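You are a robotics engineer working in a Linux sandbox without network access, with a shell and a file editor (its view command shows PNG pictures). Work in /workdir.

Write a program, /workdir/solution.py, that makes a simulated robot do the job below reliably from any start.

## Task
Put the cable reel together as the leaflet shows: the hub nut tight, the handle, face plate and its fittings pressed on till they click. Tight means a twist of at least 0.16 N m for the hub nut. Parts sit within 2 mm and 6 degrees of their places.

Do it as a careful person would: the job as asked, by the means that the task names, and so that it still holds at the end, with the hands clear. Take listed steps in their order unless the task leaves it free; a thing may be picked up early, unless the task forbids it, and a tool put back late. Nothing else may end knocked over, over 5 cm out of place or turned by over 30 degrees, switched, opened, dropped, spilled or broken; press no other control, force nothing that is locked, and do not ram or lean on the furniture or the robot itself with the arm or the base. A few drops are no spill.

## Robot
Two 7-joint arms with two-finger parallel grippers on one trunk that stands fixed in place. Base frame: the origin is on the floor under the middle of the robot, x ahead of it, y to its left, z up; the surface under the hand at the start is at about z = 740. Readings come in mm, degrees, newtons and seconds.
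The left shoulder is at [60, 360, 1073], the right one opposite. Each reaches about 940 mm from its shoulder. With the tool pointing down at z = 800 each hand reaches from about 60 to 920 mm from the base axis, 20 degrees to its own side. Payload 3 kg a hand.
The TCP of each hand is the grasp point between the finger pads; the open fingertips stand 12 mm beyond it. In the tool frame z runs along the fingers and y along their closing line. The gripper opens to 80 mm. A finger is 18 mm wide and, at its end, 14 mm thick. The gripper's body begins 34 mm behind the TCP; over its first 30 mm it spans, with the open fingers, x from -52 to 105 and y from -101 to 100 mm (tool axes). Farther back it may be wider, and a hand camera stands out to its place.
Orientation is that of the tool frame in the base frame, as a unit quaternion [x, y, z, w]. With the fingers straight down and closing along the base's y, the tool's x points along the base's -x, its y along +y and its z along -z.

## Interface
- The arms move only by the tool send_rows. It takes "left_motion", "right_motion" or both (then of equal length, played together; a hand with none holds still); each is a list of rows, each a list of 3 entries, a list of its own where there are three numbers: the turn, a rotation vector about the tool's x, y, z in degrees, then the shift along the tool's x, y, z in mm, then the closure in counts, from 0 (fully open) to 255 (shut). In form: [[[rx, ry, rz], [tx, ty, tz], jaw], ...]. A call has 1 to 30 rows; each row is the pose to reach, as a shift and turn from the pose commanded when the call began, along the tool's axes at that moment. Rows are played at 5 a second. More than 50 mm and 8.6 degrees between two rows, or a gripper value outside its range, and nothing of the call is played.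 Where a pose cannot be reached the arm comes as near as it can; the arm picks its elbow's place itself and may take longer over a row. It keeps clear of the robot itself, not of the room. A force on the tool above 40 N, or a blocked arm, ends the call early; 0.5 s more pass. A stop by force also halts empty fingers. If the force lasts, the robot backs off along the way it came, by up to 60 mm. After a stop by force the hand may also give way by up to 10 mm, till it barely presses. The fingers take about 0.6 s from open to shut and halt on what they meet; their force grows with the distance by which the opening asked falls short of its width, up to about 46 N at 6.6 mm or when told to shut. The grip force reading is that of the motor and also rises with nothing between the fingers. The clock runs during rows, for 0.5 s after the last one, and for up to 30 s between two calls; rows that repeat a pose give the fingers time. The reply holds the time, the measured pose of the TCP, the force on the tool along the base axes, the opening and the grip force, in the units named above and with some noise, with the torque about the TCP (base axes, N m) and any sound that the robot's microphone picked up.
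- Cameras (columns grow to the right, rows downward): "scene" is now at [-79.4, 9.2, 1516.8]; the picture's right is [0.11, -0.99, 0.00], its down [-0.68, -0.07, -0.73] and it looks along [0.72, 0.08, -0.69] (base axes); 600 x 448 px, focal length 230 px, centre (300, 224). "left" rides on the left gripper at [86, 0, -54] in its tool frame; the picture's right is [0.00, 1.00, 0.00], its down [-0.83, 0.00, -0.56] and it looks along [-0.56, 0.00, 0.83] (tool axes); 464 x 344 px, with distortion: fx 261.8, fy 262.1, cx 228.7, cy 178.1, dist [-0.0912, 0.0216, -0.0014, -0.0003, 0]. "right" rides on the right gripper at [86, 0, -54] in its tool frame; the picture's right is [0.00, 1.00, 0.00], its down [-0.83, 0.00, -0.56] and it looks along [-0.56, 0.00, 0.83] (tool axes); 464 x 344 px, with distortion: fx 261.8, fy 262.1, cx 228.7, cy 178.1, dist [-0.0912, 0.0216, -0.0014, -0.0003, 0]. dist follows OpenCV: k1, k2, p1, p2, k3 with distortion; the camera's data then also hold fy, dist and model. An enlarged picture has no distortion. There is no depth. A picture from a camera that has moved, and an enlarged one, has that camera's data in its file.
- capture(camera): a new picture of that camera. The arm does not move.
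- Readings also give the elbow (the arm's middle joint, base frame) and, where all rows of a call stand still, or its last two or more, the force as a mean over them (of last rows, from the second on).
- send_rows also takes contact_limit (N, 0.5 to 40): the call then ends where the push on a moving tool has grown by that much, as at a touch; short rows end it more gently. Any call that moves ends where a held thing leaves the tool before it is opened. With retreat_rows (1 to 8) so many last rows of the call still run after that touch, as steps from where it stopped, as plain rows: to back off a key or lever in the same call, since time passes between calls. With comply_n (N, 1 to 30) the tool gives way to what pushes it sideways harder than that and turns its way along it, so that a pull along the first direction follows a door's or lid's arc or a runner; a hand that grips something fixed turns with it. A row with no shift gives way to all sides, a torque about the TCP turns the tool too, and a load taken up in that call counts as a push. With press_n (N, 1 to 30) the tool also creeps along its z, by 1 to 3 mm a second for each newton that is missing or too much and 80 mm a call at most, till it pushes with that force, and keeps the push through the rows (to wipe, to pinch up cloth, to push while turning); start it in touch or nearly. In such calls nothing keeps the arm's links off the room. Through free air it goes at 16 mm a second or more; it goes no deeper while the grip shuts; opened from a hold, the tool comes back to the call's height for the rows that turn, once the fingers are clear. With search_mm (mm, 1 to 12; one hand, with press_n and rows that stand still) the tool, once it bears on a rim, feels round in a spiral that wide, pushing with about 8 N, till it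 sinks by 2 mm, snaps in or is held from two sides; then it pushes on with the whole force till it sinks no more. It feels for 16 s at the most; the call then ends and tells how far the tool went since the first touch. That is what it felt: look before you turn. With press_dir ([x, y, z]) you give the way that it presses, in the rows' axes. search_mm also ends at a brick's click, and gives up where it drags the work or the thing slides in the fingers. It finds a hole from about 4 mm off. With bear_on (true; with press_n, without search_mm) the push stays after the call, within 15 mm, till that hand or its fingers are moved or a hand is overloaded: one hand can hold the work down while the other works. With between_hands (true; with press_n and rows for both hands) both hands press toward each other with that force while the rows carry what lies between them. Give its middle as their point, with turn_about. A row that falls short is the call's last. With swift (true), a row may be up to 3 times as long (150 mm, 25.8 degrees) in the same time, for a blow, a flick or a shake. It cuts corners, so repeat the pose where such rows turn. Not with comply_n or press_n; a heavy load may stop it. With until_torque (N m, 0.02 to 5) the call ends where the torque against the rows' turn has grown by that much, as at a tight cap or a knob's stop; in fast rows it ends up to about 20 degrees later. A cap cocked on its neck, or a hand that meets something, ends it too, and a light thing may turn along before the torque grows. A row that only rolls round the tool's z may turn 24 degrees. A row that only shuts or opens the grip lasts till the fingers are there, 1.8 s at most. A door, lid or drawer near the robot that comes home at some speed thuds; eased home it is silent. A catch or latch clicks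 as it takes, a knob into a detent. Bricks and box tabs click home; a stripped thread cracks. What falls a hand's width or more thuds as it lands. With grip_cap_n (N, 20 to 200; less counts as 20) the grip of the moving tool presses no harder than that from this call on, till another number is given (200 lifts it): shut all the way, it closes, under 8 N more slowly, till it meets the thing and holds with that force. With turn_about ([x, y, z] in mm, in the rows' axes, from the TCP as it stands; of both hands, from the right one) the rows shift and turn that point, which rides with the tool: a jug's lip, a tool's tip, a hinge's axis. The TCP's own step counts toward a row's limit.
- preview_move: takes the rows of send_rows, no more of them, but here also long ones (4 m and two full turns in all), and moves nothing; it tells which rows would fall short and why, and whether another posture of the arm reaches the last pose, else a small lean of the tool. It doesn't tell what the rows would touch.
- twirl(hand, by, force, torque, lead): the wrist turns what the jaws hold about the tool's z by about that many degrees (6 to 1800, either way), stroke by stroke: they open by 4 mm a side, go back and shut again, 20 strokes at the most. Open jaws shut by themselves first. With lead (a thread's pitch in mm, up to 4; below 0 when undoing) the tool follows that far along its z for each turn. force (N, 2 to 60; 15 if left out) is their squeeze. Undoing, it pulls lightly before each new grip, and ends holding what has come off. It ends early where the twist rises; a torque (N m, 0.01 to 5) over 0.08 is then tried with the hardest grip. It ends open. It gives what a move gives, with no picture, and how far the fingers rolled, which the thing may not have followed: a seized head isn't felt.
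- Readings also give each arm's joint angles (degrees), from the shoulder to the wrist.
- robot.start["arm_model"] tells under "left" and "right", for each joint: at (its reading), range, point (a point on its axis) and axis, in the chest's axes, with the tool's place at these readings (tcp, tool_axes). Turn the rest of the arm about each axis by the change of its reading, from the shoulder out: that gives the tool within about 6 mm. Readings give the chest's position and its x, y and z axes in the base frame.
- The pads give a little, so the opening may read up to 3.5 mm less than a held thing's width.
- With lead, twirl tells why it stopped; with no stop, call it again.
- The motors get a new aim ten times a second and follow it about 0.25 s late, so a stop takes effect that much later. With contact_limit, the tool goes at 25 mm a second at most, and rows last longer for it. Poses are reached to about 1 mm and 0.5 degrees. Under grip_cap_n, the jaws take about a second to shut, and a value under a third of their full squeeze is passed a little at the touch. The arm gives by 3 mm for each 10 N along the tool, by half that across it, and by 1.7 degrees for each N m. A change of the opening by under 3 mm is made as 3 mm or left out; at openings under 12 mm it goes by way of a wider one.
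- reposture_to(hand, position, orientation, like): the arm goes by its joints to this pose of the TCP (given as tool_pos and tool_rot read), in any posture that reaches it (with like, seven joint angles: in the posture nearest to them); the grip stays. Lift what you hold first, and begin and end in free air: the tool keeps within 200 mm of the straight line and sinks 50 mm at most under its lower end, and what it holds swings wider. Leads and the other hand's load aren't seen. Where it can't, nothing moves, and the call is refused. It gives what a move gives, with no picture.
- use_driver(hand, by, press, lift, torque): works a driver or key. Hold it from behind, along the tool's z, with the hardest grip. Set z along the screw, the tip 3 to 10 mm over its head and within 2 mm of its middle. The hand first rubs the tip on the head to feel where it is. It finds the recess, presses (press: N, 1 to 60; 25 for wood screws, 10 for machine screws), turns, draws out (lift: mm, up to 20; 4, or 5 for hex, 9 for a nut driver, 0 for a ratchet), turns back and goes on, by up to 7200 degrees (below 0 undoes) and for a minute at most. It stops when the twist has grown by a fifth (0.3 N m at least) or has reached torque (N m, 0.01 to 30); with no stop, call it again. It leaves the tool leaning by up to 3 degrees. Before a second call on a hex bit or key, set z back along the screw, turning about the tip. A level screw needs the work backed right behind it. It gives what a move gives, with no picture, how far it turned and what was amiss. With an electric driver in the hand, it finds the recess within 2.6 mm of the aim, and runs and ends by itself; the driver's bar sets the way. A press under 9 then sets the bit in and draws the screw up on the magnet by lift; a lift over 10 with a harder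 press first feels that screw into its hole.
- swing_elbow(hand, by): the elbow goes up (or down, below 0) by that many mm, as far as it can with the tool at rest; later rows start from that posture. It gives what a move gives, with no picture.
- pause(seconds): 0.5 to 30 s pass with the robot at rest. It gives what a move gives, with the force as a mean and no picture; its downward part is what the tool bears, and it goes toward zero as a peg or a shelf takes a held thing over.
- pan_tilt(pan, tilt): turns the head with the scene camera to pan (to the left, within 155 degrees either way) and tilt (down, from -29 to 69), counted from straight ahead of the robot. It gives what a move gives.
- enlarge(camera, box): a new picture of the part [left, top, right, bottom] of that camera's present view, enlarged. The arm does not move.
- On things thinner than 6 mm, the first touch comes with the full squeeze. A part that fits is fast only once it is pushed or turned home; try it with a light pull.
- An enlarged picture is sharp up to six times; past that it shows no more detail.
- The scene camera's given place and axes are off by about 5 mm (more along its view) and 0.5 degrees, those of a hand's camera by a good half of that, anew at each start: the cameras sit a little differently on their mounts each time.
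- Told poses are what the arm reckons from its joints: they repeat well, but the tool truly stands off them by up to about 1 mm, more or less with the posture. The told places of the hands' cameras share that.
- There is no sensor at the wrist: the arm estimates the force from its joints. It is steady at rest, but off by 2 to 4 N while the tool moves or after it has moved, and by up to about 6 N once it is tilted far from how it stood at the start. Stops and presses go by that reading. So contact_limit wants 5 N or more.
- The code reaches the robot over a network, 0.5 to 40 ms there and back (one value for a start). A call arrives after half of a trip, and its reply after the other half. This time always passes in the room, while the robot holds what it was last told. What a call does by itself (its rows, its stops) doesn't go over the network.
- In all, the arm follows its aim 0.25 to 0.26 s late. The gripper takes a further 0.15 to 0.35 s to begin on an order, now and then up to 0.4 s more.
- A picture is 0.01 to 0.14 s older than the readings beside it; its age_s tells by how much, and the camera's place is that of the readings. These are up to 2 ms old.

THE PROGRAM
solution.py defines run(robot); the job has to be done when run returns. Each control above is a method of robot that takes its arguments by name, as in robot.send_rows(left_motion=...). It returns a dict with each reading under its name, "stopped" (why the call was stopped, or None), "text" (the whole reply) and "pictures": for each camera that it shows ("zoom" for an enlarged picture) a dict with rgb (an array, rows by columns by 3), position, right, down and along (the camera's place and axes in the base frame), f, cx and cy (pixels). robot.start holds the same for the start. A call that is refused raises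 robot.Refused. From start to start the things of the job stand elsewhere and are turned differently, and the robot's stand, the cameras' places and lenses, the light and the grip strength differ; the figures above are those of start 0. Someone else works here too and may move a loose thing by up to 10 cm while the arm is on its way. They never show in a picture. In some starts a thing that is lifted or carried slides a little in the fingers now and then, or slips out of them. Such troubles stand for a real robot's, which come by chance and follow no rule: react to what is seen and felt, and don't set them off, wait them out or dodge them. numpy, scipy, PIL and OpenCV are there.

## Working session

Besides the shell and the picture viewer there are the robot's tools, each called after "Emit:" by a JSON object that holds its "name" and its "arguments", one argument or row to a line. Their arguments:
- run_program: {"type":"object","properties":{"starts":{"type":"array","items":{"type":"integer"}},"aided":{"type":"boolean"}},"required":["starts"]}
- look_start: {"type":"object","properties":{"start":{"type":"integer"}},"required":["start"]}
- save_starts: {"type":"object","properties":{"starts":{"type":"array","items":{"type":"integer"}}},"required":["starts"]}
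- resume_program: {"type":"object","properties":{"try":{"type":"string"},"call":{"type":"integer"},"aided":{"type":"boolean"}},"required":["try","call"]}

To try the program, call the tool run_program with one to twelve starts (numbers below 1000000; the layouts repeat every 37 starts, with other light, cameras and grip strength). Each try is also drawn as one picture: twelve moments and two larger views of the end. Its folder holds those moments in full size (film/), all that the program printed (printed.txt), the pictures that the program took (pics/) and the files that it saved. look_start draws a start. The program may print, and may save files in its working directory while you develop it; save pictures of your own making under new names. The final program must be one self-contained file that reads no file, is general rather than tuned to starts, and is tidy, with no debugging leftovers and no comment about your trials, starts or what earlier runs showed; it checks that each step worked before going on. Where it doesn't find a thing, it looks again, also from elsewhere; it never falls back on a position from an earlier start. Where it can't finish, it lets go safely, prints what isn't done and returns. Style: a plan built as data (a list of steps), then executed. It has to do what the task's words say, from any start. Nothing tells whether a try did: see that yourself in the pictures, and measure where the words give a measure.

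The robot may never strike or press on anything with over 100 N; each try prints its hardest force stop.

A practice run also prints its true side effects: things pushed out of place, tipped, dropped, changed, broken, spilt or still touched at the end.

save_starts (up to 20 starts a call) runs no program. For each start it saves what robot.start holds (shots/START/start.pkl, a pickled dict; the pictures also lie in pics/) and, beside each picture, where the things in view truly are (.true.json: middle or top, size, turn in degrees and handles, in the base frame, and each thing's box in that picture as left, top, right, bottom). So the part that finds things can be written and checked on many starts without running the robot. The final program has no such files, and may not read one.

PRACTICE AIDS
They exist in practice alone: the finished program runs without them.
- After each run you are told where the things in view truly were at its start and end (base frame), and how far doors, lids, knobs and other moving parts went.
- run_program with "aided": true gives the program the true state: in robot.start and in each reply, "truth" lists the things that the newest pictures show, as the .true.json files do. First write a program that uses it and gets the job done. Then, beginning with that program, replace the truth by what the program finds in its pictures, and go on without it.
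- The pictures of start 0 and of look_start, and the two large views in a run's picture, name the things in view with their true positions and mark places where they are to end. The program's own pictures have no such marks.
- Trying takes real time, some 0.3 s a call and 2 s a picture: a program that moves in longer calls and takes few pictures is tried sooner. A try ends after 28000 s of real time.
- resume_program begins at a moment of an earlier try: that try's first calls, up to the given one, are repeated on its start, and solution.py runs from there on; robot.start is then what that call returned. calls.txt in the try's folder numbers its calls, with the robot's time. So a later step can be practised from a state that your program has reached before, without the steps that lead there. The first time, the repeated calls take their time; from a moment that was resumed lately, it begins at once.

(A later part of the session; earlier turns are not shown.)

```bash
cd /workdir && grep -n "STEP fit the nylon washer" runs/026_start16/dev.log | head; awk '/STEP fit the nylon washer/{f=1} f{print}' runs/026_start16/dev.log | cut -c1-230 | head -90
```

```text
45:[106 t178] STEP fit the nylon washer cpu 55
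[106 t178] STEP fit the nylon washer cpu 55
[106 t178]  take nylon washer left price 0.6 last True width 36 lean 10 10 [533.1 217.8 753.5] [720.7 181.1 765.4]
[110 t184]   see nylon washer  0.81/272 [-0.5  0.7 -0.1] [-0.   0.   1.5] v014
[115 t192]   grip 33.9 [ 1.5 -2.2 -1.8]
[118 t197]     send_rows l  stopped in row 8 (left hand): the held thing left the tool  [722.2 180.  835.1] F [ 0.2 -2.8  0.2] Mz 0.0 gap 9.1
fit the nylon washer: the nylon washer slipped out of the fingers
[125 t209]   see reel shell  0.78/1005 [-0.1 -0.5  0.1] [-0.  -0.  -0.4] v015
[133 t213]   search nylon washer 0.17 [484.7 -25.6 744. ] tilt 4 head -73 yaw 0 []
[141 t217]   search nylon washer 0.16 [542.6 497.6 753.5] tilt 0 head -180 yaw 0 []
[151 t225]   search nylon washer 0.00 [0. 0. 4.] tilt 0 head 0 yaw 0 []
[161 t235]   search nylon washer 0.00 [0. 0. 4.] tilt 0 head 0 yaw 0 []
[171 t245]   search nylon washer 0.00 [0. 0. 4.] tilt 0 head 0 yaw 0 []
[181 t254]   search nylon washer 0.00 [0. 0. 4.] tilt 0 head 0 yaw 0 []
[191 t261]   search nylon washer 0.05 [ 767.7 -127.6  753.5] tilt 0 head 0 yaw 0 []
[191 t261]   search nylon washer 0.17 [484.5  -4.1 744.3] tilt 4 head 54 yaw -0 []
[191 t261]   search nylon washer 0.17 [484.7 -25.6 744. ] tilt 4 head -73 yaw 0 []
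[191 t261]   search nylon washer 0.17 [484.5  -4.1 744.3] tilt 4 head 54 yaw -0 []
[191 t261]   search nylon washer 0.17 [484.7 -25.6 744. ] tilt 4 head -73 yaw 0 []
[191 t261]   search nylon washer 0.17 [484.5  -4.1 744.3] tilt 4 head 54 yaw -0 []
[191 t261]   search nylon washer 0.17 [484.7 -25.6 744. ] tilt 4 head -73 yaw 0 []
fit the nylon washer: the nylon washer isn't to be seen
[197 t297]   see reel shell  0.62/1009 [ 0.3  1.6 -0.8] [0.1 0.  0.3] v035
[197 t297]  take nylon washer left price 2.1 last True width 36 lean 10 10 [528.3 146.9 753.5] [720.9 182.2 764.7]
[204 t310]   see nylon washer  0.85/271 [-0.1 -0.4  0. ] [-0.  0.  0.] v036
[209 t317]   grip 33.9 [ 0.4 -2.3  0.8]
[214 t323]   see nylon washer held 0.86/219 [ 0.1 -0.  -0.1] [0.  0.3 0. ] v037
[216 t324]   see reel shell  0.75/819 [-0.5 -1.4  0.5] [-0.1 -0.   0.1] v038
[221 t333]   release nylon washer [ 0.2 -0.  16.8] [-2.1 -2.4  1.6]
[226 t338]   see nylon washer  0.79/226 [-0.  -0.2  8.1] [-0. -0. -0.] v039
[226 t338] STEP fit the winding drum cpu 89
[226 t338]  take winding drum left price 0.0 last True width 4 lean 0 0 [828.1 425.3 767.8] [720.4 180.8 766.5]
[230 t342]   see winding drum  0.74/881 [-0.1  0.8  0.1] [-0.   0.   1.6] v040
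[236 t350]   grip 3.0 [-0.5 -0.9  0.2]
[241 t357]   see winding drum held 0.67/523 [ 0.1 -0.5 -0.5] [-0.2  0.2 -0. ] v041
[243 t358]   see reel shell  0.75/319 [0.1 0.1 0.2] [ 0.  -0.   0.1] v042
[248 t368]     send_rows l {'contact_limit': 6} stopped in row 7 (left hand): TOUCH  [699.3 130.5 811.4] F [-0.7 -1.6 -3.4] Mz -0.03 gap 3.0
[249 t369]     send_rows l {'press_n': 10}   [700.  129.2 804.2] F [-2.7 -2.3  9.4] Mz 0.16 gap 3.2
[251 t372]     send_rows l {'contact_limit': 6} stopped in row 3 (left hand): TOUCH  [699.7 130.3 805.8] F [ 0.1 -0.9 -0.7] Mz -0.03 gap 3.0
[252 t389]     send_rows l {'press_n': 10, 'search_mm': 3}   [700.7 131.2 805.1] F [-0.3 -0.1  6.9] Mz 0.11 gap 3.0
[254 t392]     send_rows l {'contact_limit': 6} stopped in row 4 (left hand): TOUCH  [700.2 130.1 805.5] F [ 1.7 -1.1 -0.4] Mz -0.04 gap 3.0
[254 t392]   release winding drum [ 2.9 -0.7 23.9] [ 1.7 -1.1 -0.4]
[259 t398]   see winding drum  0.75/859 [-1.8  2.8  7. ] [ 0.1 -0.1  0. ] v043
[262 t402]   see reel shell  0.71/924 [-3.   2.8 -0.4] [0.  0.1 3.7] v044
[265 t406]   see winding drum  0.85/759 [0.4 0.3 7.2] [ 0.1 -0.  -0. ] v045
[268 t409]   see reel shell  0.72/896 [-0.4  0.3  0.1] [0. 0. 0.] v046
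[271 t415]   see winding drum  0.78/857 [0.7 0.1 7.2] [-0.  -0.2  0. ] v047
fit the winding drum: the winding drum doesn't sit in its place
[277 t424]   see reel shell  0.75/839 [ 0.  -0.1  0.1] [ 0.   0.1 -0. ] v048
[283 t434]   search winding drum 0.59 [718.7 183.7 792.4] tilt 0 head 138 yaw 10 ['v049', 'v050']
[283 t434]   inspected winding drum True [718.5 183.8 791.9] [718.7 183.7 792.4] tilt 0
[283 t434]  take winding drum left price 0.0 last True width 4 lean 0 0 [718.7 183.7 792.4] [717.8 183.6 766.6]
[286 t439]   see winding drum  0.74/866 [0.  0.1 0. ] [-0.1 -0.   0.8] v051
[290 t446]   grip 4.5 [2.2 0.1 1.6]
[295 t451]   see winding drum held 0.63/534 [-0.3 -0.3  0. ] [-0.8  0.4  0. ] v052
[297 t452]   see reel shell  0.75/318 [ 0.3 -0.   0.2] [ 0.  -0.  -0.1] v053
[302 t462]     send_rows l {'contact_limit': 6} stopped in row 8 (left hand): TOUCH  [699.9 130.9 805.7] F [ 0.1 -2.2 -0.7] Mz 0.09 gap 4.3
[303 t463]     send_rows l {'press_n': 10}   [700.1 130.  804.3] F [-0.4 -2.   6.9] Mz 0.11 gap 4.5
[305 t466]     send_rows l {'contact_limit': 6} stopped in row 3 (left hand): TOUCH  [700.  130.7 804.9] F [ 0.3 -1.5  2.2] Mz -0.13 gap 4.5
[306 t483]     send_rows l {'press_n': 10, 'search_mm': 3}   [700.1 130.3 804.4] F [-2.4  3.1  5.4] Mz 0.15 gap 4.5
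[308 t486]     send_rows l {'contact_limit': 6} stopped in row 4 (left hand): TOUCH  [700.  130.3 804.9] F [-1.6 -0.2  1.3] Mz -0.01 gap 4.3
[308 t486]   release winding drum [ 0.2  0.2 24.2] [-1.6 -0.2  1.3]
[313 t492]   see winding drum  0.72/868 [-0.2 -0.   7.2] [-0.  -0.3  0. ] v054
[316 t496]   see reel shell  0.73/882 [-0.9  0.3 -0. ] [0.  0.  0.3] v055
[319 t500]   see winding drum  0.85/760 [0.2 0.1 7.2] [ 0.  -0.1  0. ] v056
[322 t502]   see reel shell  0.72/882 [ 0.1  0.  -0. ] [-0. -0.  0.] v057
[325 t508]   see winding drum  0.78/856 [ 0.4 -0.4  7.2] [-0.  -0.4  0. ] v058
fit the winding drum: the winding drum doesn't sit in its place
[331 t518]   see reel shell  0.74/844 [ 0.4 -0.2  0.3] [-0.  -0.1  0. ] v059
[337 t528]   search winding drum 0.75 [717.6 183.6 792.7] tilt 0 head 147 yaw -1 ['v060', 'v061']
[337 t528]   inspected winding drum True [717.7 183.5 792.2] [717.6 183.6 792.7] tilt 0
[337 t528]  take winding drum left price 0.0 last True width 4 lean 0 0 [717.6 183.6 792.7] [717.6 183.7 767. ]
[340 t532]   see winding drum  0.73/867 [-0.4  0.1 -0. ] [-0.   0.   1.9] v062
[344 t539]   grip 4.3 [ 0.7 -0.2 -1.3]
[349 t544]   see winding drum held 0.63/528 [-0.3 -0.2 -0. ] [-0.3  0.4 -0. ] v063
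[351 t545]   see reel shell  0.77/312 [-0.1 -0.1  0. ] [ 0.  -0.  -0.1] v064
[356 t555]     send_rows l {'contact_limit': 6} stopped in row 8 (left hand): TOUCH  [700.1 130.7 806.2] F [ 2.5 -2.3 -1.2] Mz 0.1 gap 4.3
[357 t556]     send_rows l {'press_n': 10}   [699.6 129.8 804.6] F [ 1.5 -1.9  6.9] Mz 0.11 gap 4.3
[359 t559]     send_rows l {'contact_limit': 6} stopped in row 4 (left hand): TOUCH  [699.4 130.6 805. ] F [ 1.7 -2.6  0.7] Mz -0.07 gap 4.3
[360 t576]     send_rows l {'press_n': 10, 'search_mm': 3}   [701.8 133.9 804.3] F [-2.2 -1.8  8.7] Mz 0.15 gap 4.3
[362 t579]     send_rows l {'contact_limit': 6} stopped in row 4 (left hand): TOUCH  [701.  134.5 805.1] F [0.1 0.  1.5] Mz 0.05 gap 4.3
[362 t579]   release winding drum [ 2.6 -4.1 23.6] [0.1 0.  1.5]
[367 t585]   see winding drum  0.74/844 [-1.5  5.1  7. ] [ 0.  -0.1  0. ] v065
[370 t589]   see reel shell  0.68/967 [-2.6  5.8 -0.3] [0.1 0.  3. ] v066
[373 t594]   see winding drum  0.85/764 [ 0.9 -0.4  7.1] [-0.  -0.1  0. ] v067
[376 t597]   see reel shell  0.75/887 [ 0.2 -0.4 -0.1] [-0.  0.  0.] v068
[379 t603]   see winding drum  0.78/859 [ 0.4 -0.4  7.3] [-0.1 -0.3  0. ] v069
fit the winding drum: the winding drum doesn't sit in its place
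[385 t612]   see reel shell  0.76/830 [-0.2 -0.  -0.2] [-0.   0.1  0. ] v070
[391 t622]   search winding drum 0.76 [716.  188.4 792.2] tilt 0 head 111 yaw 16 ['v071', 'v072']
[391 t622]   inspected winding drum True [716.  188.4 792.3] [716.  188.3 792.2] tilt 0
```

```bash
cd /workdir && grep -n -B22 -A30 "slipped" runs/026_start18/dev.log | cut -c1-230; echo ------; grep -n -B12 -A14 "fingers shut" runs/026_start17/dev.log | cut -c1-230
```

```text
175-[513 t916]  take winding peg right price 9.3 last False width 14.0 lean 50 30 [541.3 -91.4 756.5] [542.1 -93.  751.6]
176-[517 t924]   see winding peg  0.81/169 [ 0.4  0.1 -0.4] [ 0.   0.  -0.1] v067
177-[520 t930]   grip 12.6 [ 1.8 -3.  -1.5]
178-[527 t941]   see winding peg held 0.85/76 [-0.  -0.2  0.3] [-0.3  0.6 -0.1] v068
179-[528 t943]   release winding peg [541.7 -91.6 763.2] [ 1.  -1.7 -1.5]
180-[530 t946]  take winding peg left price 1.5 last True width 14.0 lean 0 0 [541.6 -91.6 761.5] [747.4  88.8 814.1]
181-[537 t962]   see winding peg  0.78/184 [-0.9 -2.5 -0.2] [-0.  -0.  -3.9] v069
182-[541 t968]   grip 12.7 [-0.5 -0.3 -0.3]
183-[546 t974]   see winding peg held 0.76/107 [ 0.4 -0.1 -0.1] [ 0.4  0.1 -0. ] v070
184-[548 t976]   see face plate  0.74/854 [-0.9 -1.8 -0.2] [-0.3 -0.   0. ] v071
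185-[553 t983]     send_rows l {'contact_limit': 6} stopped in row 5 (left hand): TOUCH  [747.   87.6 840. ] F [-0.3 -1.4  0.5] Mz 0.08 gap 12.7
186-[554 t985]     send_rows l {'press_n': 18}   [747.   87.5 837.8] F [-2.2 -0.8 16.8] Mz 0.1 gap 12.7
187-[555 t987]     send_rows l {'press_n': 30}  ['heard: snap'] [747.3  87.5 832.4] F [-2.5 -0.7 29.1] Mz 0.09 gap 12.7
188-[556 t988]   release winding peg [-63.7 -37.9  16.1] [-0.1 -1.5  4. ]
189-[561 t994]   see winding peg  0.70/184 [-0.7  0.6 -0.2] [ 0.4  0.3 -0. ] v072
190-[561 t994] STEP fit the winding peg cpu 102
191-[569 t1009]   search winding peg 0.68 [ 511.7 -360.5  746.7] tilt 90 head 30 yaw -54 ['v073', 'v074']
192-[569 t1009]   inspected winding peg True [ 509.1 -359.   747.7] [ 511.7 -360.5  746.7] tilt 90
193-[569 t1009]  take winding peg right price 53.4 last False width 24.0 lean 30 0 [ 511.7 -360.5  746.7] [ 628.4 -168.3  757. ]
194-[572 t1016]   see winding peg  0.89/130 [ 0.2 -0.2  0.8] [-0.  0. -0.] v075
195-[575 t1021]   grip 23.3 [ 0.7  2.4 -1.7]
196-[578 t1026]     send_rows r  stopped in row 11 (right hand): the held thing left the tool  [ 585.8 -249.5  782.1] F [ 0.2  1.4 -0.5] Mz -0.06 gap 0.0
197:fit the winding peg: the winding peg slipped out of the fingers
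198-[584 t1042]   see face plate  0.68/1637 [0.8 1.2 0.2] [ 0.2 -0.   0.7] v076
199-[592 t1048]   search winding peg 0.80 [ 571.8 -252.5  756.5] tilt 90 head 173 yaw 171 []
200-[599 t1059]   search winding peg 0.63 [ 573.9 -252.6  755.5] tilt 90 head -6 yaw -95 ['v078', 'v079']
201-[599 t1059]   inspected winding peg True [ 571.8 -252.5  756.5] [ 573.9 -252.5  756.5] tilt 90
202-[599 t1059]  take winding peg right price 8.7 last False width 14.0 lean 50 40 [ 573.9 -252.5  756.5] [ 654.8 -248.6  750. ]
203-[603 t1069]   see winding peg  0.82/169 [ 0.   0.4 -0.6] [-0.  -0.  -0.4] v080
204-[606 t1074]   grip 12.5 [ 0.9 -2.2  0.3]
205-[612 t1083]   see winding peg held 0.74/78 [-0.  -0.5 -0.1] [-0.4 -0.1  0. ] v081
206-[613 t1086]     send_rows r {'contact_limit': 6} stopped in row 7 (right hand): TOUCH  [ 654.9 -257.1  768.9] F [-0.8  1.2 -0.3] Mz -0.08 gap 12.6
207-[613 t1086]   release winding peg [ 654.8 -248.8  762. ] [-0.8  1.2 -0.3]
208-[615 t1089]  take winding peg right price 0.0 last True width 14.0 lean 0 0 [ 654.7 -248.8  761.5] [619.5  87.4 814.2]
209-[618 t1094]   see winding peg  0.69/184 [-0.3  0.4 -0.1] [-0.  -0.   5.4] v082
210-[623 t1102]   grip 12.9 [ 0.4 -1.7 -0.6]
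211-[628 t1108]   see winding peg held 0.63/105 [0.3 0.3 0.4] [0.2 0.4 0. ] v083
212-[630 t1110]   see face plate  0.69/943 [0.1 0.1 0.2] [-0.1 -0.   0. ] v084
213-[635 t1118]     send_rows r {'contact_limit': 6} stopped in row 5 (right hand): TOUCH  [619.4  87.8 839.5] F [0.7 0.3 0.7] Mz -0.04 gap 12.8
214-[636 t1119]     send_rows r {'press_n': 18}   [619.3  87.8 837.1] F [-0.2 -0.7 17.6] Mz -0.14 gap 12.8
215-[637 t1121]     send_rows r {'press_n': 30}  ['heard: snap'] [619.4  88.3 832.6] F [ 1.2  0.9 30.1] Mz -0.03 gap 12.8
216-[638 t1123]   release winding peg [ 64.7 -36.5  16.3] [1.2 1.9 4.2]
217-[643 t1129]   see winding peg  0.70/185 [-0.1 -1.   0.4] [-0.2  0.6 -0. ] v085
218-[643 t1129] STEP turn the face plate's label toward the handle cpu 114
219-[646 t1132]   see face plate  0.69/1775 [0.4 0.2 0.3] [0.2 0.  0.8] v086
220-[649 t1137]   see carrying handle  0.60/422 [-0.8  0.4 -0.5] [-0.  -0.2 -0. ] v087
221-[649 t1137] STEP make sure that all clips hold cpu 116
222-The cable reel is put together.
------
49-[123 t198]   see lead guide  0.81/161 [ 0.4 -0.3  0.4] [-0.1 -0.  -0. ] v015
50-[123 t198] STEP fit the nylon washer cpu 60
51-[123 t198]  take nylon washer left price 0.3 last True width 36 lean 0 0 [567.1  68.  753.5] [705.1 -28.1 765.2]
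52-[127 t203]   see nylon washer  0.80/272 [-0.4  0.  -0.1] [-0.  0.  0.] v016
53-[132 t210]   grip 34.6 [-1.5  0.1 -0.7]
54-[137 t216]   see nylon washer held 0.77/232 [-0.1  0.1  0.1] [-0.2  0.1 -0. ] v017
55-[139 t217]   see reel shell  0.58/875 [-0.2 -0.1  0.4] [ 0.   0.  -0.3] v018
56-[144 t225]   release nylon washer [-0.4 -0.4 15.7] [-1.6 -0.2  0.8]
57-[149 t231]   see nylon washer  0.78/209 [0.4 0.3 0. ] [-0.1 -0.  -0. ] v019
58-[149 t231] STEP fit the winding drum cpu 61
59-[149 t231]  take winding drum left price 0.0 last True width 4 lean 0 0 [738.6 248.2 767.9] [704.9 -28.2 766.8]
60-[153 t235]   see winding drum  0.57/887 [ 0.  -0.3  0. ] [-0.   0.1 -2.1] v020
61:fit the winding drum: the fingers shut at 0.0 mm on the winding drum, not at 4.0 mm
62-[165 t256]   see reel shell  0.72/1056 [ 0.5  0.  -0.3] [ 0.  -0.   0.1] v021
63-[171 t265]   search winding drum 0.00 [ 0.   0.  18.3] tilt 0 head 0 yaw 0 ['v022', 'v023']
64-[171 t265]   inspected winding drum False [738.6 247.9 767.9] [738.6 247.9 767.9] tilt 0
65-[179 t269]   search winding drum 0.73 [685.3 279.3 767.8] tilt 0 head 40 yaw 1 []
66-[179 t269]  take winding drum left price 0.0 last True width 4 lean 0 0 [685.3 279.3 767.8] [705.4 -28.2 766.6]
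67-[182 t273]   see winding drum  0.57/888 [-0.4 -0.7  0. ] [-0.   0.1 -1.5] v025
68-[186 t279]   grip 3.6 [0.5 0.1 0.6]
69-[191 t286]   see winding drum held 0.57/549 [-1.2  0.3 -0.1] [-0.2  0.1  0. ] v026
70-[193 t287]   see reel shell  0.69/388 [-0.6  0.4  0.3] [ 0.  -0.   0.2] v027
71-[198 t297]   release winding drum [-0.3  0.1 16.7] [-1.4 -1.3  2.4]
72-[203 t302]   see winding drum  0.60/852 [ 0.9  0.1 -0.4] [ 0.2 -0.1  0. ] v028
73-[203 t302] STEP fit the nylon washer cpu 66
74-[210 t312]   search nylon washer 0.71 [521.9 -23.9 753.1] tilt 0 head -88 yaw 3 ['v029', 'v030']
75-[210 t312]   inspected nylon washer True [522.4 -25.1 753.7] [521.9 -23.9 753.5] tilt 0
```

```bash
cd /workdir && cat src/h_search.py src/g_world.py
```

```text
# ---------------------------------------------------------------- searching pictures for parts

DIRECTIONS = 8      # of edges, told apart in a search
# Slack of a part on a level, of one that may lean, and of one that is seen from two sides.
FLAT, FREE, LOOSE = (3, 3, 0.3, 0.1, 0.1, 6), (3, 3, 1.5, 8, 8, 8), (4, 4, 4, 12, 12, 12)


@functools.cache
def template(solid, direction):
    """Edge points, with their tangents, that show from a direction; in no order."""
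    eye = solid.middle + 350 * unit(direction)
    edges = np.random.default_rng(0).permutation(solid.outline(eye))[:max(int(9 * solid.radius), 200)]
    return edges[~solid.hides(edges[:, :3], eye)]


def stitched(pictures, pose, blockers):
    """One view out of enlarged pictures that were taken from the same place."""
    f = max(picture["f"] for picture in pictures)
    corners = np.array([(corner * np.array(p["rgb"].shape[1::-1]) - (p["cx"], p["cy"])) * f / p["f"]
                        for p in pictures for corner in (0, 1)])
    centre, size = -corners.min(0), np.ptp(corners, axis=0).astype(int)
    total = 0
    for picture in pictures:
        scale, (height, width) = f / picture["f"], picture["rgb"].shape[:2]
        warp = np.c_[scale * np.eye(2), centre - 0.5 - scale * (np.array([picture["cx"], picture["cy"]]) - 0.5)]
        weight = np.outer(*(np.minimum(np.bartlett(length) + 0.002, 0.4) for length in (height, width)))[..., None]
        tile = (np.dstack([picture["rgb"], np.ones((height, width))]) * weight).astype(np.float32)
        total = total + cv2.warpAffine(tile, warp, size, flags=cv2.INTER_CUBIC)
    rgb = np.clip(total[..., :3] / np.maximum(total[..., 3:], 1e-9), 0, 255)
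    return View({"rgb": rgb, "f": f, "cx": centre[0], "cy": centre[1]}, pose, blockers)


def board_in(view):
    """Where, in a view from afar, a grey mat of the board's size is bordered on all sides by wood."""
    step, band = 4.0, 22.0
    xs, ys = np.arange(100, 1300, step), np.arange(-900, 1000, step)
    pixels = view.project(lattice(xs, ys, [BOARD_TOP]))[0].reshape(len(xs), len(ys), 2)
    red, green, blue = np.moveaxis(np.log(view.sample(pixels) + 8), 2, 0)
    greyness = np.clip(blue - red - np.maximum(2 * green - red - blue, 0), -0.9, 0.3)
    spans = [np.arange(-half - 120, half + 121, step) for half in BOARD_HALF]
    grid, found = lattice(*spans, [0]).reshape(len(spans[0]), -1, 3), []
    for yaw in np.arange(-15, 15.1, 1.5):
        local, sides = place(rot_z(-yaw), grid), []
        for axis, sign in itertools.product((0, 1), SIDES):
            beyond = sign * local[..., axis] - BOARD_HALF[axis] + MAT_INSET
            strip = (abs(beyond) < band) & (abs(local[..., 1 - axis]) < BOARD_HALF[1 - axis] - band)
            inner, outer = strip & (beyond < 0), strip & (beyond >= 0)
            sides.append(cv2.filter2D(greyness, -1, inner / inner.sum() - outer / outer.sum()))
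        scores = np.mean(np.sqrt(np.maximum(sides, 0)), 0) ** 2
        row, column = np.unravel_index(scores.argmax(), scores.shape)
        found.append(Fit(shift(xs[row], ys[column], BOARD_TOP) @ rot_z(yaw), float(scores.max())))
    return max(found, key=lambda result: result.score)


def tint_of(view, board):
    """The colour cast of a view, from the board's grey mat."""
    points = place(board, lattice(*(np.arange(20 - half, half - 20, 10) for half in BOARD_HALF), [0]))
    colours = view.sample(view.project(points[view.sees(points)])[0][None])[0] + 1
    return np.median(colours / colours.mean(1, keepdims=True), 0) if len(colours) > 100 else np.ones(3, np.float32)


def board_near(pose, views):
    """The board's pose, from the edges of its mat and its rim."""
    rough = fit(BOARD, pose, views, (15, 15, 0.01, 0.01, 0.01, 2), 16).pose
    seeds = [rough @ shift(x, y) for x in (-5, 0, 5) for y in (-5, 0, 5)]
    return max((fit(BOARD, seed, views, (5, 5, 0.01, 0.01, 0.01, 0.5), 3) for seed in seeds), key=lambda result: result.score)


class Scan:
    """A view with maps of its edges by direction, to try many poses of a part on at little cost."""

    def __init__(self, source, distance=None):
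        self.source = source
        self.view = view = source if distance is None else source.shrunk(min(1.6 * distance / source.f, 1))
        self.covered = np.zeros(view.rgb.shape[:2], bool)
        dx, dy = (cv2.Sobel(view.smooth, -1, *order, ksize=5, scale=1 / 64) for order in ((1, 0), (0, 1)))
        normals = [compass(180 * k / DIRECTIONS)[:2].astype(np.float32) for k in range(DIRECTIONS)]
        slopes, light, maps = [contrast(x * dx + y * dy) for x, y in normals], view.smooth.mean(2), []
        for k, (normal, slope) in enumerate(zip(normals, slopes)):
            profile = [cv2.warpAffine(slope, np.c_[np.eye(2), step * normal], view.size, borderMode=cv2.BORDER_REPLICATE)
                       for step in (-3, -1, 0, 1, 3)]
            sharp = (view.sharpness(*profile, light) * (slope > 2.2 * slopes[k - DIRECTIONS // 2])).astype(np.float32)
            maps.append(np.max([weight * cv2.dilate(sharp, cv2.getStructuringElement(cv2.MORPH_ELLIPSE, (size, size)))
                                for size, weight in ((3, 1.0), (5, 0.8), (7, 0.45))], 0))
        self.maps, self.own_blockers = np.array(maps), source.blockers
        if distance is None:
            for solid, pose in view.blockers:
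                self.cover(solid, pose)

    def allow_for(self, things, keep_surfaces):
        """Let known things stand in the way; unless something may lie on them, leave out all that shows of them."""
        self.source.blockers = self.own_blockers + things
        for solid, pose in () if keep_surfaces else things:
            self.cover(solid, pose)

    def cover(self, solid, pose):
        """Leave out what shows of a known thing."""
        mask = np.zeros(self.covered.shape, np.uint8)
        pixels, depth = self.view.project(place(pose, solid.skin))
        mask.reshape(-1)[self.index(pixels)] = 1
        size = 2 * int(solid.step * self.view.f / max(depth.min(), 40) + 1.5) + 1
        self.covered |= cv2.dilate(mask, cv2.getStructuringElement(cv2.MORPH_ELLIPSE, (size, size))) > 0
        self.maps[:, self.covered] = 0.25

    def index(self, pixels):
        whole = np.clip((pixels + 0.5).astype(int), 0, self.view.size - 1)
        return whole[..., 1] * self.view.size[0] + whole[..., 0]

    def indices(self, middles, offsets):
        """Pixel indices of the offsets from each of the middles."""
        turn, (width, height) = self.view.pose[:3, :3], self.view.size
        a, b = ((middles - self.view.eye) @ turn).astype(np.float32), (offsets @ turn).astype(np.float32)
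        scale = np.float32(self.view.f) / (a[:, 2, None] + b[:, 2])
        columns, rows = (((a[:, k, None] + b[:, k]) * scale + np.float32(self.view.centre[k] + 0.5)).astype(np.int32) for k in (0, 1))
        return np.clip(rows, 0, height - 1) * width + np.clip(columns, 0, width - 1)

    def scores(self, solid, turn, middles, count, paint=None):
        """How well the picture's edges, and its colours if given, agree with the solid at each of the middles."""
        middle, turn = middles.mean(0), turn[:3, :3]
        edges = template(solid, tuple(np.round(4 * unit(self.view.eye - middle) @ turn)))
        offsets, tangents = (edges[:count, :3] - solid.middle) @ turn.T, edges[:count, 3:] @ turn.T
        along_x, along_y = (self.view.project(middle + offsets + tangents)[0] - self.view.project(middle + offsets)[0]).T
        layers = np.round(np.arctan2(along_x, -along_y) * DIRECTIONS / np.pi).astype(int) % DIRECTIONS
        scores = np.ones(len(middles))
        if paint is not None:
            scores = np.clip(2.2 * paint.take(self.indices(middles, (solid.core - solid.middle) @ turn.T)).mean(1) - 0.9, 0, 1)
        live = scores > 0.3
        scores[live] *= self.maps.take(self.indices(middles[live], offsets) + layers * self.covered.size).mean(1)
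        return scores * live

    def likely(self, kind, spots, paint):
        """Which spots have the part's colour and some edge within its reach."""
        pixels, depth = self.view.project(spots)
        wanted = ((pixels > 8) & (pixels < self.view.size - 8)).all(1) & (depth > 40)
        for mask in (paint, self.maps.max(0) > 0.6):
            distance = cv2.distanceTransform((~mask).astype(np.uint8), cv2.DIST_L2, 3)
            wanted &= distance.take(self.index(pixels)) < (0.6 * kind.solid.radius + 5) * self.view.f / depth
        return spots[wanted]

    def candidates(self, kind, bench, relief, spots, ceiling):
        """Likely poses of a part that rests over one of the spots, each as score, pose and this scan."""
        paint, solid, found = self.view.painted(kind.paint) & ~self.covered, kind.solid, []
        spots = self.likely(kind, np.c_[spots[:, :2], np.minimum(relief.height(spots), ceiling) + solid.middle[2]], paint)
        patches = np.unique(spots[:, :2] // 90, axis=0, return_inverse=True)[1]
        for patch in (spots[patches == number] for number in np.unique(patches)):
            for turn, middles, odds in resting_places(kind, bench, relief, patch, ceiling):
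                scores = odds * self.scores(solid, turn, middles, 56, paint)
                found += [(scores[k], shift(*middles[k]) @ turn @ shift(*-solid.middle), self)
                          for k in peaks(scores, middles, solid.radius, 3)]
        return found


def peaks(scores, places, distance, most):
    """Indices of the best scores at places that lie apart."""
    scores, chosen = scores.copy(), []
    while len(chosen) < most and len(scores) and scores.max() > 0.2:
        chosen.append(int(scores.argmax()))
        scores[np.linalg.norm(places - places[chosen[-1]], axis=1) < distance] = 0
    return chosen


def resting_places(kind, bench, relief, spots, ceiling):
    """Each way in which a part can rest over some spots, flat or leaning on the board's edge: turn, middles, odds."""
    solid = kind.solid
    hull, step = solid.creases[::len(solid.creases) // 60 + 1, :3] - solid.middle, np.degrees(3.6 / solid.radius)
    turns = [(rot_z(yaw) @ stance, 1.0 if number == 0 or kind.count > 2 else 0.9)
             for number, (stance, period) in enumerate(kind.stances) if period is not None
             for yaw in np.linspace(0, period, int(period / step) + 1, endpoint=False)]
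    is_even = min(relief.room(spots).min(), -bench.overhang(spots).max()) > solid.radius

    def dropped(turn, places):
        offsets = hull @ turn[:3, :3].T
        return (relief.height(places[:, None] + offsets * (0.9, 0.9, 1)) - offsets[:, 2]).max(1), -offsets[:, 2].min()

    for turn, odds in turns:
        height, rise = dropped(turn, spots[:1] if is_even else spots)
        height = height + np.zeros(len(spots))
        below = height - rise < ceiling
        if below.any():
            yield turn, np.c_[spots[:, :2], height][below], odds
    lean = np.degrees(np.arcsin(min((BOARD_TOP - TABLE) / solid.radius, 0.7)))
    for axis in range(2) if lean > 15 else ():
        edge = spots[abs(bench.overhang(spots)[:, axis] - 2) < 0.5 * solid.radius]
        if len(edge):
            outward = bench.board[:3, axis] * np.sign((edge[0] - bench.board[:3, 3]) @ bench.board[:3, axis])
            for (turn, odds), angle in itertools.product(turns, (0.8 * lean, 1.3 * lean)):
                turn = spin(angle * np.cross(UP, outward)) @ turn
                height, rise = dropped(turn, edge)
                touches = abs(height - rise - TABLE - 2.1) < 2
                if touches.any():
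                    yield turn, np.c_[edge[:, :2], height - 1][touches], odds


def slack_of(kind, pose, bench):
    near_edge = bench.overhang(place(pose, kind.solid.middle)).max() > -0.3 * kind.solid.radius
    return FREE if near_edge or kind.stance_of(pose)[1] > 3 else FLAT


def best_fit(kind, pose, views, slack, reach, scan=None):
    """The best fit among a pose and those that look like it; a scan helps to pick from many."""
    first = fit(kind.solid, pose, views, slack, reach)
    others = [first.pose @ change for change in kind.lookalikes]
    if scan is not None and len(others) > 5:
        others.sort(key=lambda other: -scan.scores(kind.solid, other, place(other, [kind.solid.middle]), 900)[0])
    fits = [first] + [fit(kind.solid, other, views, slack, 0.6 * reach) for other in others[:5]]
    return max(fits, key=lambda result: result.score)


def search(kind, scans, bench, relief, spots, views=None, ceiling=BOARD_TOP + 3, slack=None):
    """The best fit of a part that rests under the ceiling over one of the spots; in the views, or else in one scan."""
    guesses = [guess for scan in scans for guess in scan.candidates(kind, bench, relief, spots, ceiling)]
    if not guesses:
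        return Fit(np.eye(4))
    scores, poses = (np.array([guess[k] for guess in guesses]) for k in (0, 1))
    radius, middles, found = kind.solid.radius, poses[:, :3, :3] @ kind.solid.middle + poses[:, :3, 3], []
    traits = np.c_[middles, radius * poses[:, :3, 2], radius * poses[:, :3, 0] * (not kind.is_round)]
    for peak in peaks(scores, middles, 1.1 * radius, 3):
        nearby = (np.linalg.norm(middles - middles[peak], axis=1) < 0.6 * radius) & (scores > 0.7 * scores.max())
        for k in peaks(scores * nearby, traits, 0.3 * radius, 4):
            score, pose, scan = guesses[k]
            result = best_fit(kind, pose, views or [scan.source], slack or slack_of(kind, pose, bench), 3, scan)
            found.append(Fit(result.pose, 0.75 * result.score + 0.25 * score, result.points))
    return max(found, key=lambda result: result.score)


def search_freely(kind, scans, middle):
    """The best fit of a small round part near a place, whichever way it points, in scans from two sides."""
    solid, paints = kind.solid, [scan.view.painted(kind.paint) for scan in scans]
    middles, scores, poses = middle + lattice(*(np.arange(-half, half + 1, 2) for half in (12, 12, 8))), [], []
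    for number, height in enumerate(np.linspace(-1, 1, 260)):
        turn = rot_z(137.5 * number) @ rot_y(np.degrees(np.arccos(height)))
        agreement = np.sqrt(np.prod([scan.scores(solid, turn, middles, 56, paint) for scan, paint in zip(scans, paints)], 0))
        scores.append(agreement.max())
        poses.append(shift(*middles[agreement.argmax()]) @ turn @ shift(*-solid.middle))
    fits = [best_fit(kind, poses[k], [scan.source for scan in scans], LOOSE, 3)
            for k in peaks(np.array(scores), np.array(poses)[:, :3, 2], 0.4, 4)]
    return max(fits, key=lambda result: result.score, default=Fit(np.eye(4)))


def righted(kind, pose, views):
    """The pose of a plug, turned over if its hole (a dark spot in a lighter ring) shows to be at the other end."""
    votes = 0.0
    for view, side in itertools.product(views if kind.is_plug else (), SIDES):
        end = pose @ shift(z=max(side, 0) * kind.solid.high[2])
        facing = side * end[:3, 2] @ unit(view.eye - end[:3, 3])
        spot, rim = (place(end, [radius * compass(angle) for radius in radii for angle in range(0, 360, 20)])
                     for radii in ((0.8, 1.6, 2.4), (4.5, 5.2)))
        if facing > 0.25 and view.sees(spot).mean() > 0.7:
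            inner, outer = (view.sample(view.project(points)[0][None])[0].mean(1) + 1.5 for points in (spot, rim))
            votes += side * facing * np.clip(np.log(np.percentile(outer, 35) / np.median(inner)) - 0.25, -0.25, 0.4)
    return pose @ turned_over(kind.solid) if votes > 0.03 else pose


def spots_on(bench, kind, margin=(35, 75)):
    step = 2.5 if kind.solid.radius < 40 else 3.5
    return place(bench.board, lattice(*(np.arange(-half, half, step) for half in BOARD_HALF + margin), [0]))


# ---------------------------------------------------------------- the bench and what lies on it

TABLE, BOARD_TOP = 740.0, 749.5


@dataclass(eq=False)
class Part:
    kind: Kind
    placing: np.ndarray     # in the frame of its host or holder, else of the base
    host: "Part" = None
    holder: Hand = None
    is_sure: bool = False   # whether the way it lies is known well enough to take it

    @property
    def frame(self):
        carrier = self.host or self.holder
        return np.eye(4) if carrier is None else carrier.pose

    @property
    def pose(self):
        return self.frame @ self.placing

    @property
    def middle(self):
        return place(self.pose, self.kind.solid.middle)

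    @property
    def root(self):
        return self if self.host is None else self.host.root

    def seen_at(self, pose):
        """Take this as its pose; what it is joined to goes along, except that the face plate turns by itself."""
        root = self.root
        if self.kind is FACE_PLATE and self.host:
            self.placing = self.placing @ rot_z(heading((inverse(self.pose) @ pose)[:3, 0]))
        root.placing = trued(inverse(root.frame) @ pose @ inverse(self.pose) @ root.pose)

    def hand_over(self, host=None, holder=None):
        """Let another part or a hand carry it from now on, or nothing."""
        pose, self.host, self.holder = self.pose, host, holder
        self.placing = inverse(self.frame) @ pose


class Relief:
    """A map of heights around the board. What lies beyond the board's surroundings counts as taken."""

    CELL, CORNER, SHAPE = 1.5, np.array([-390.0, -690.0]), (540, 920)

    def __init__(self, board, parts):
        self.board, self.back, self.widened = board, inverse(board), {}
        x, y = np.meshgrid(*(c + self.CELL * np.arange(n) for c, n in zip(self.CORNER, self.SHAPE)), indexing="ij", sparse=True)
        behind, beside = x - BOARD_HALF[0], abs(y) - BOARD_HALF[1]
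        heights = np.select([behind > 90, behind > 45, (beside > 100) & (y < 0), (abs(x) < BOARD_HALF[0]) & (beside < 0)],
                            [TABLE + 270, TABLE + 120, TABLE + 50, BOARD_TOP], TABLE).astype(np.float32)
        for part in parts:
            points = place(part.pose, part.kind.solid.skin)
            np.maximum.at(heights.reshape(-1), self.cells(points), points[:, 2].astype(np.float32))
        self.heights = cv2.morphologyEx(heights, cv2.MORPH_CLOSE, np.ones((3, 3), np.uint8))

    def cells(self, points):
        local = (points[..., :2] @ self.back[:2, :2].T + (self.back[:2, 3] - self.CORNER)) / self.CELL + 0.5
        index = np.clip(local.astype(int), 0, np.array(self.SHAPE) - 1)
        return index[..., 0] * self.SHAPE[1] + index[..., 1]

    def height(self, points, margin=0.0):
        """The greatest height within the margin of each point."""
        if margin not in self.widened:
            size = 2 * round(margin / self.CELL) + 1
            self.widened[margin] = cv2.dilate(self.heights, cv2.getStructuringElement(cv2.MORPH_ELLIPSE, (size, size)))
        return self.widened[margin].reshape(-1)[self.cells(points)]

    def distances(self):
        return self.CELL * cv2.distanceTransform((self.heights < BOARD_TOP + 2).astype(np.uint8), cv2.DIST_L2, 5)

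    def room(self, points):
        """How far each point lies, sideways, from the nearest thing."""
        return self.distances.reshape(-1)[self.cells(points)]

    def intrusion(self, points, margin):
        """How far each set of points reaches down into things; below zero it is clear."""
        return (self.height(points, margin) - points[..., 2]).max(-1)


class Bench:
    """The board and the parts, as last seen."""

    def __init__(self):
        self.board, self.parts, self.last_seen = None, [], {}

    def loose(self, kind):
        return [part for part in self.parts if part.kind is kind and part.host is None]

    def missing(self):
        return [kind for kind in KINDS for _ in range(kind.count - sum(part.kind is kind for part in self.parts))]

    def the(self, kind):
        return next(part for part in self.parts if part.kind is kind)

    def lose(self, part):
        """Strike off a part that isn't where it was."""
        self.last_seen[part.kind] = part.middle
        self.parts.remove(part)

    def held_by(self, hand):
        return next((part for part in self.parts if part.holder is hand), None)

    def others(self, *parts):
        return [other for other in self.parts if other not in parts]

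    def joined_to(self, part):
        return [other for other in self.parts if other.root is part.root]

    def riders(self, part):
        """The fittings that help to tell how the face plate is turned; none for any other part."""
        return [other for other in self.parts if other.host is part and part.kind is FACE_PLATE]

    def shape(self, part):
        return Group(part.kind.solid, [(rider.kind.solid, rider.placing) for rider in self.riders(part)])

    def relief(self, *without):
        return Relief(self.board, [other for other in self.others(*without) if other.holder is None])

    def blockers(self, *without):
        return [(other.kind.solid, other.pose) for other in self.others(*without)]

    def overhang(self, points):
        """How far points lie beyond the board's edges, along its x and y."""
        return abs(place(inverse(self.board), points)[..., :2]) - BOARD_HALF

    def settled(self, kind, pose, limit):
        """The pose laid flat on the board or the table, if it is within a limit (degrees) of that."""
        up, angle = kind.stance_of(pose)
        middle, turn = place(pose, kind.solid.middle), swung(pose[:3, :3] @ up, UP) @ pose
        level = BOARD_TOP if self.overhang(middle).max() < 0 else TABLE
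        flat = kind.at_rest(turn, (*middle[:2], level))
        return flat if angle < limit and norm(place(flat, kind.solid.middle) - middle) < 0.5 * limit else pose
```

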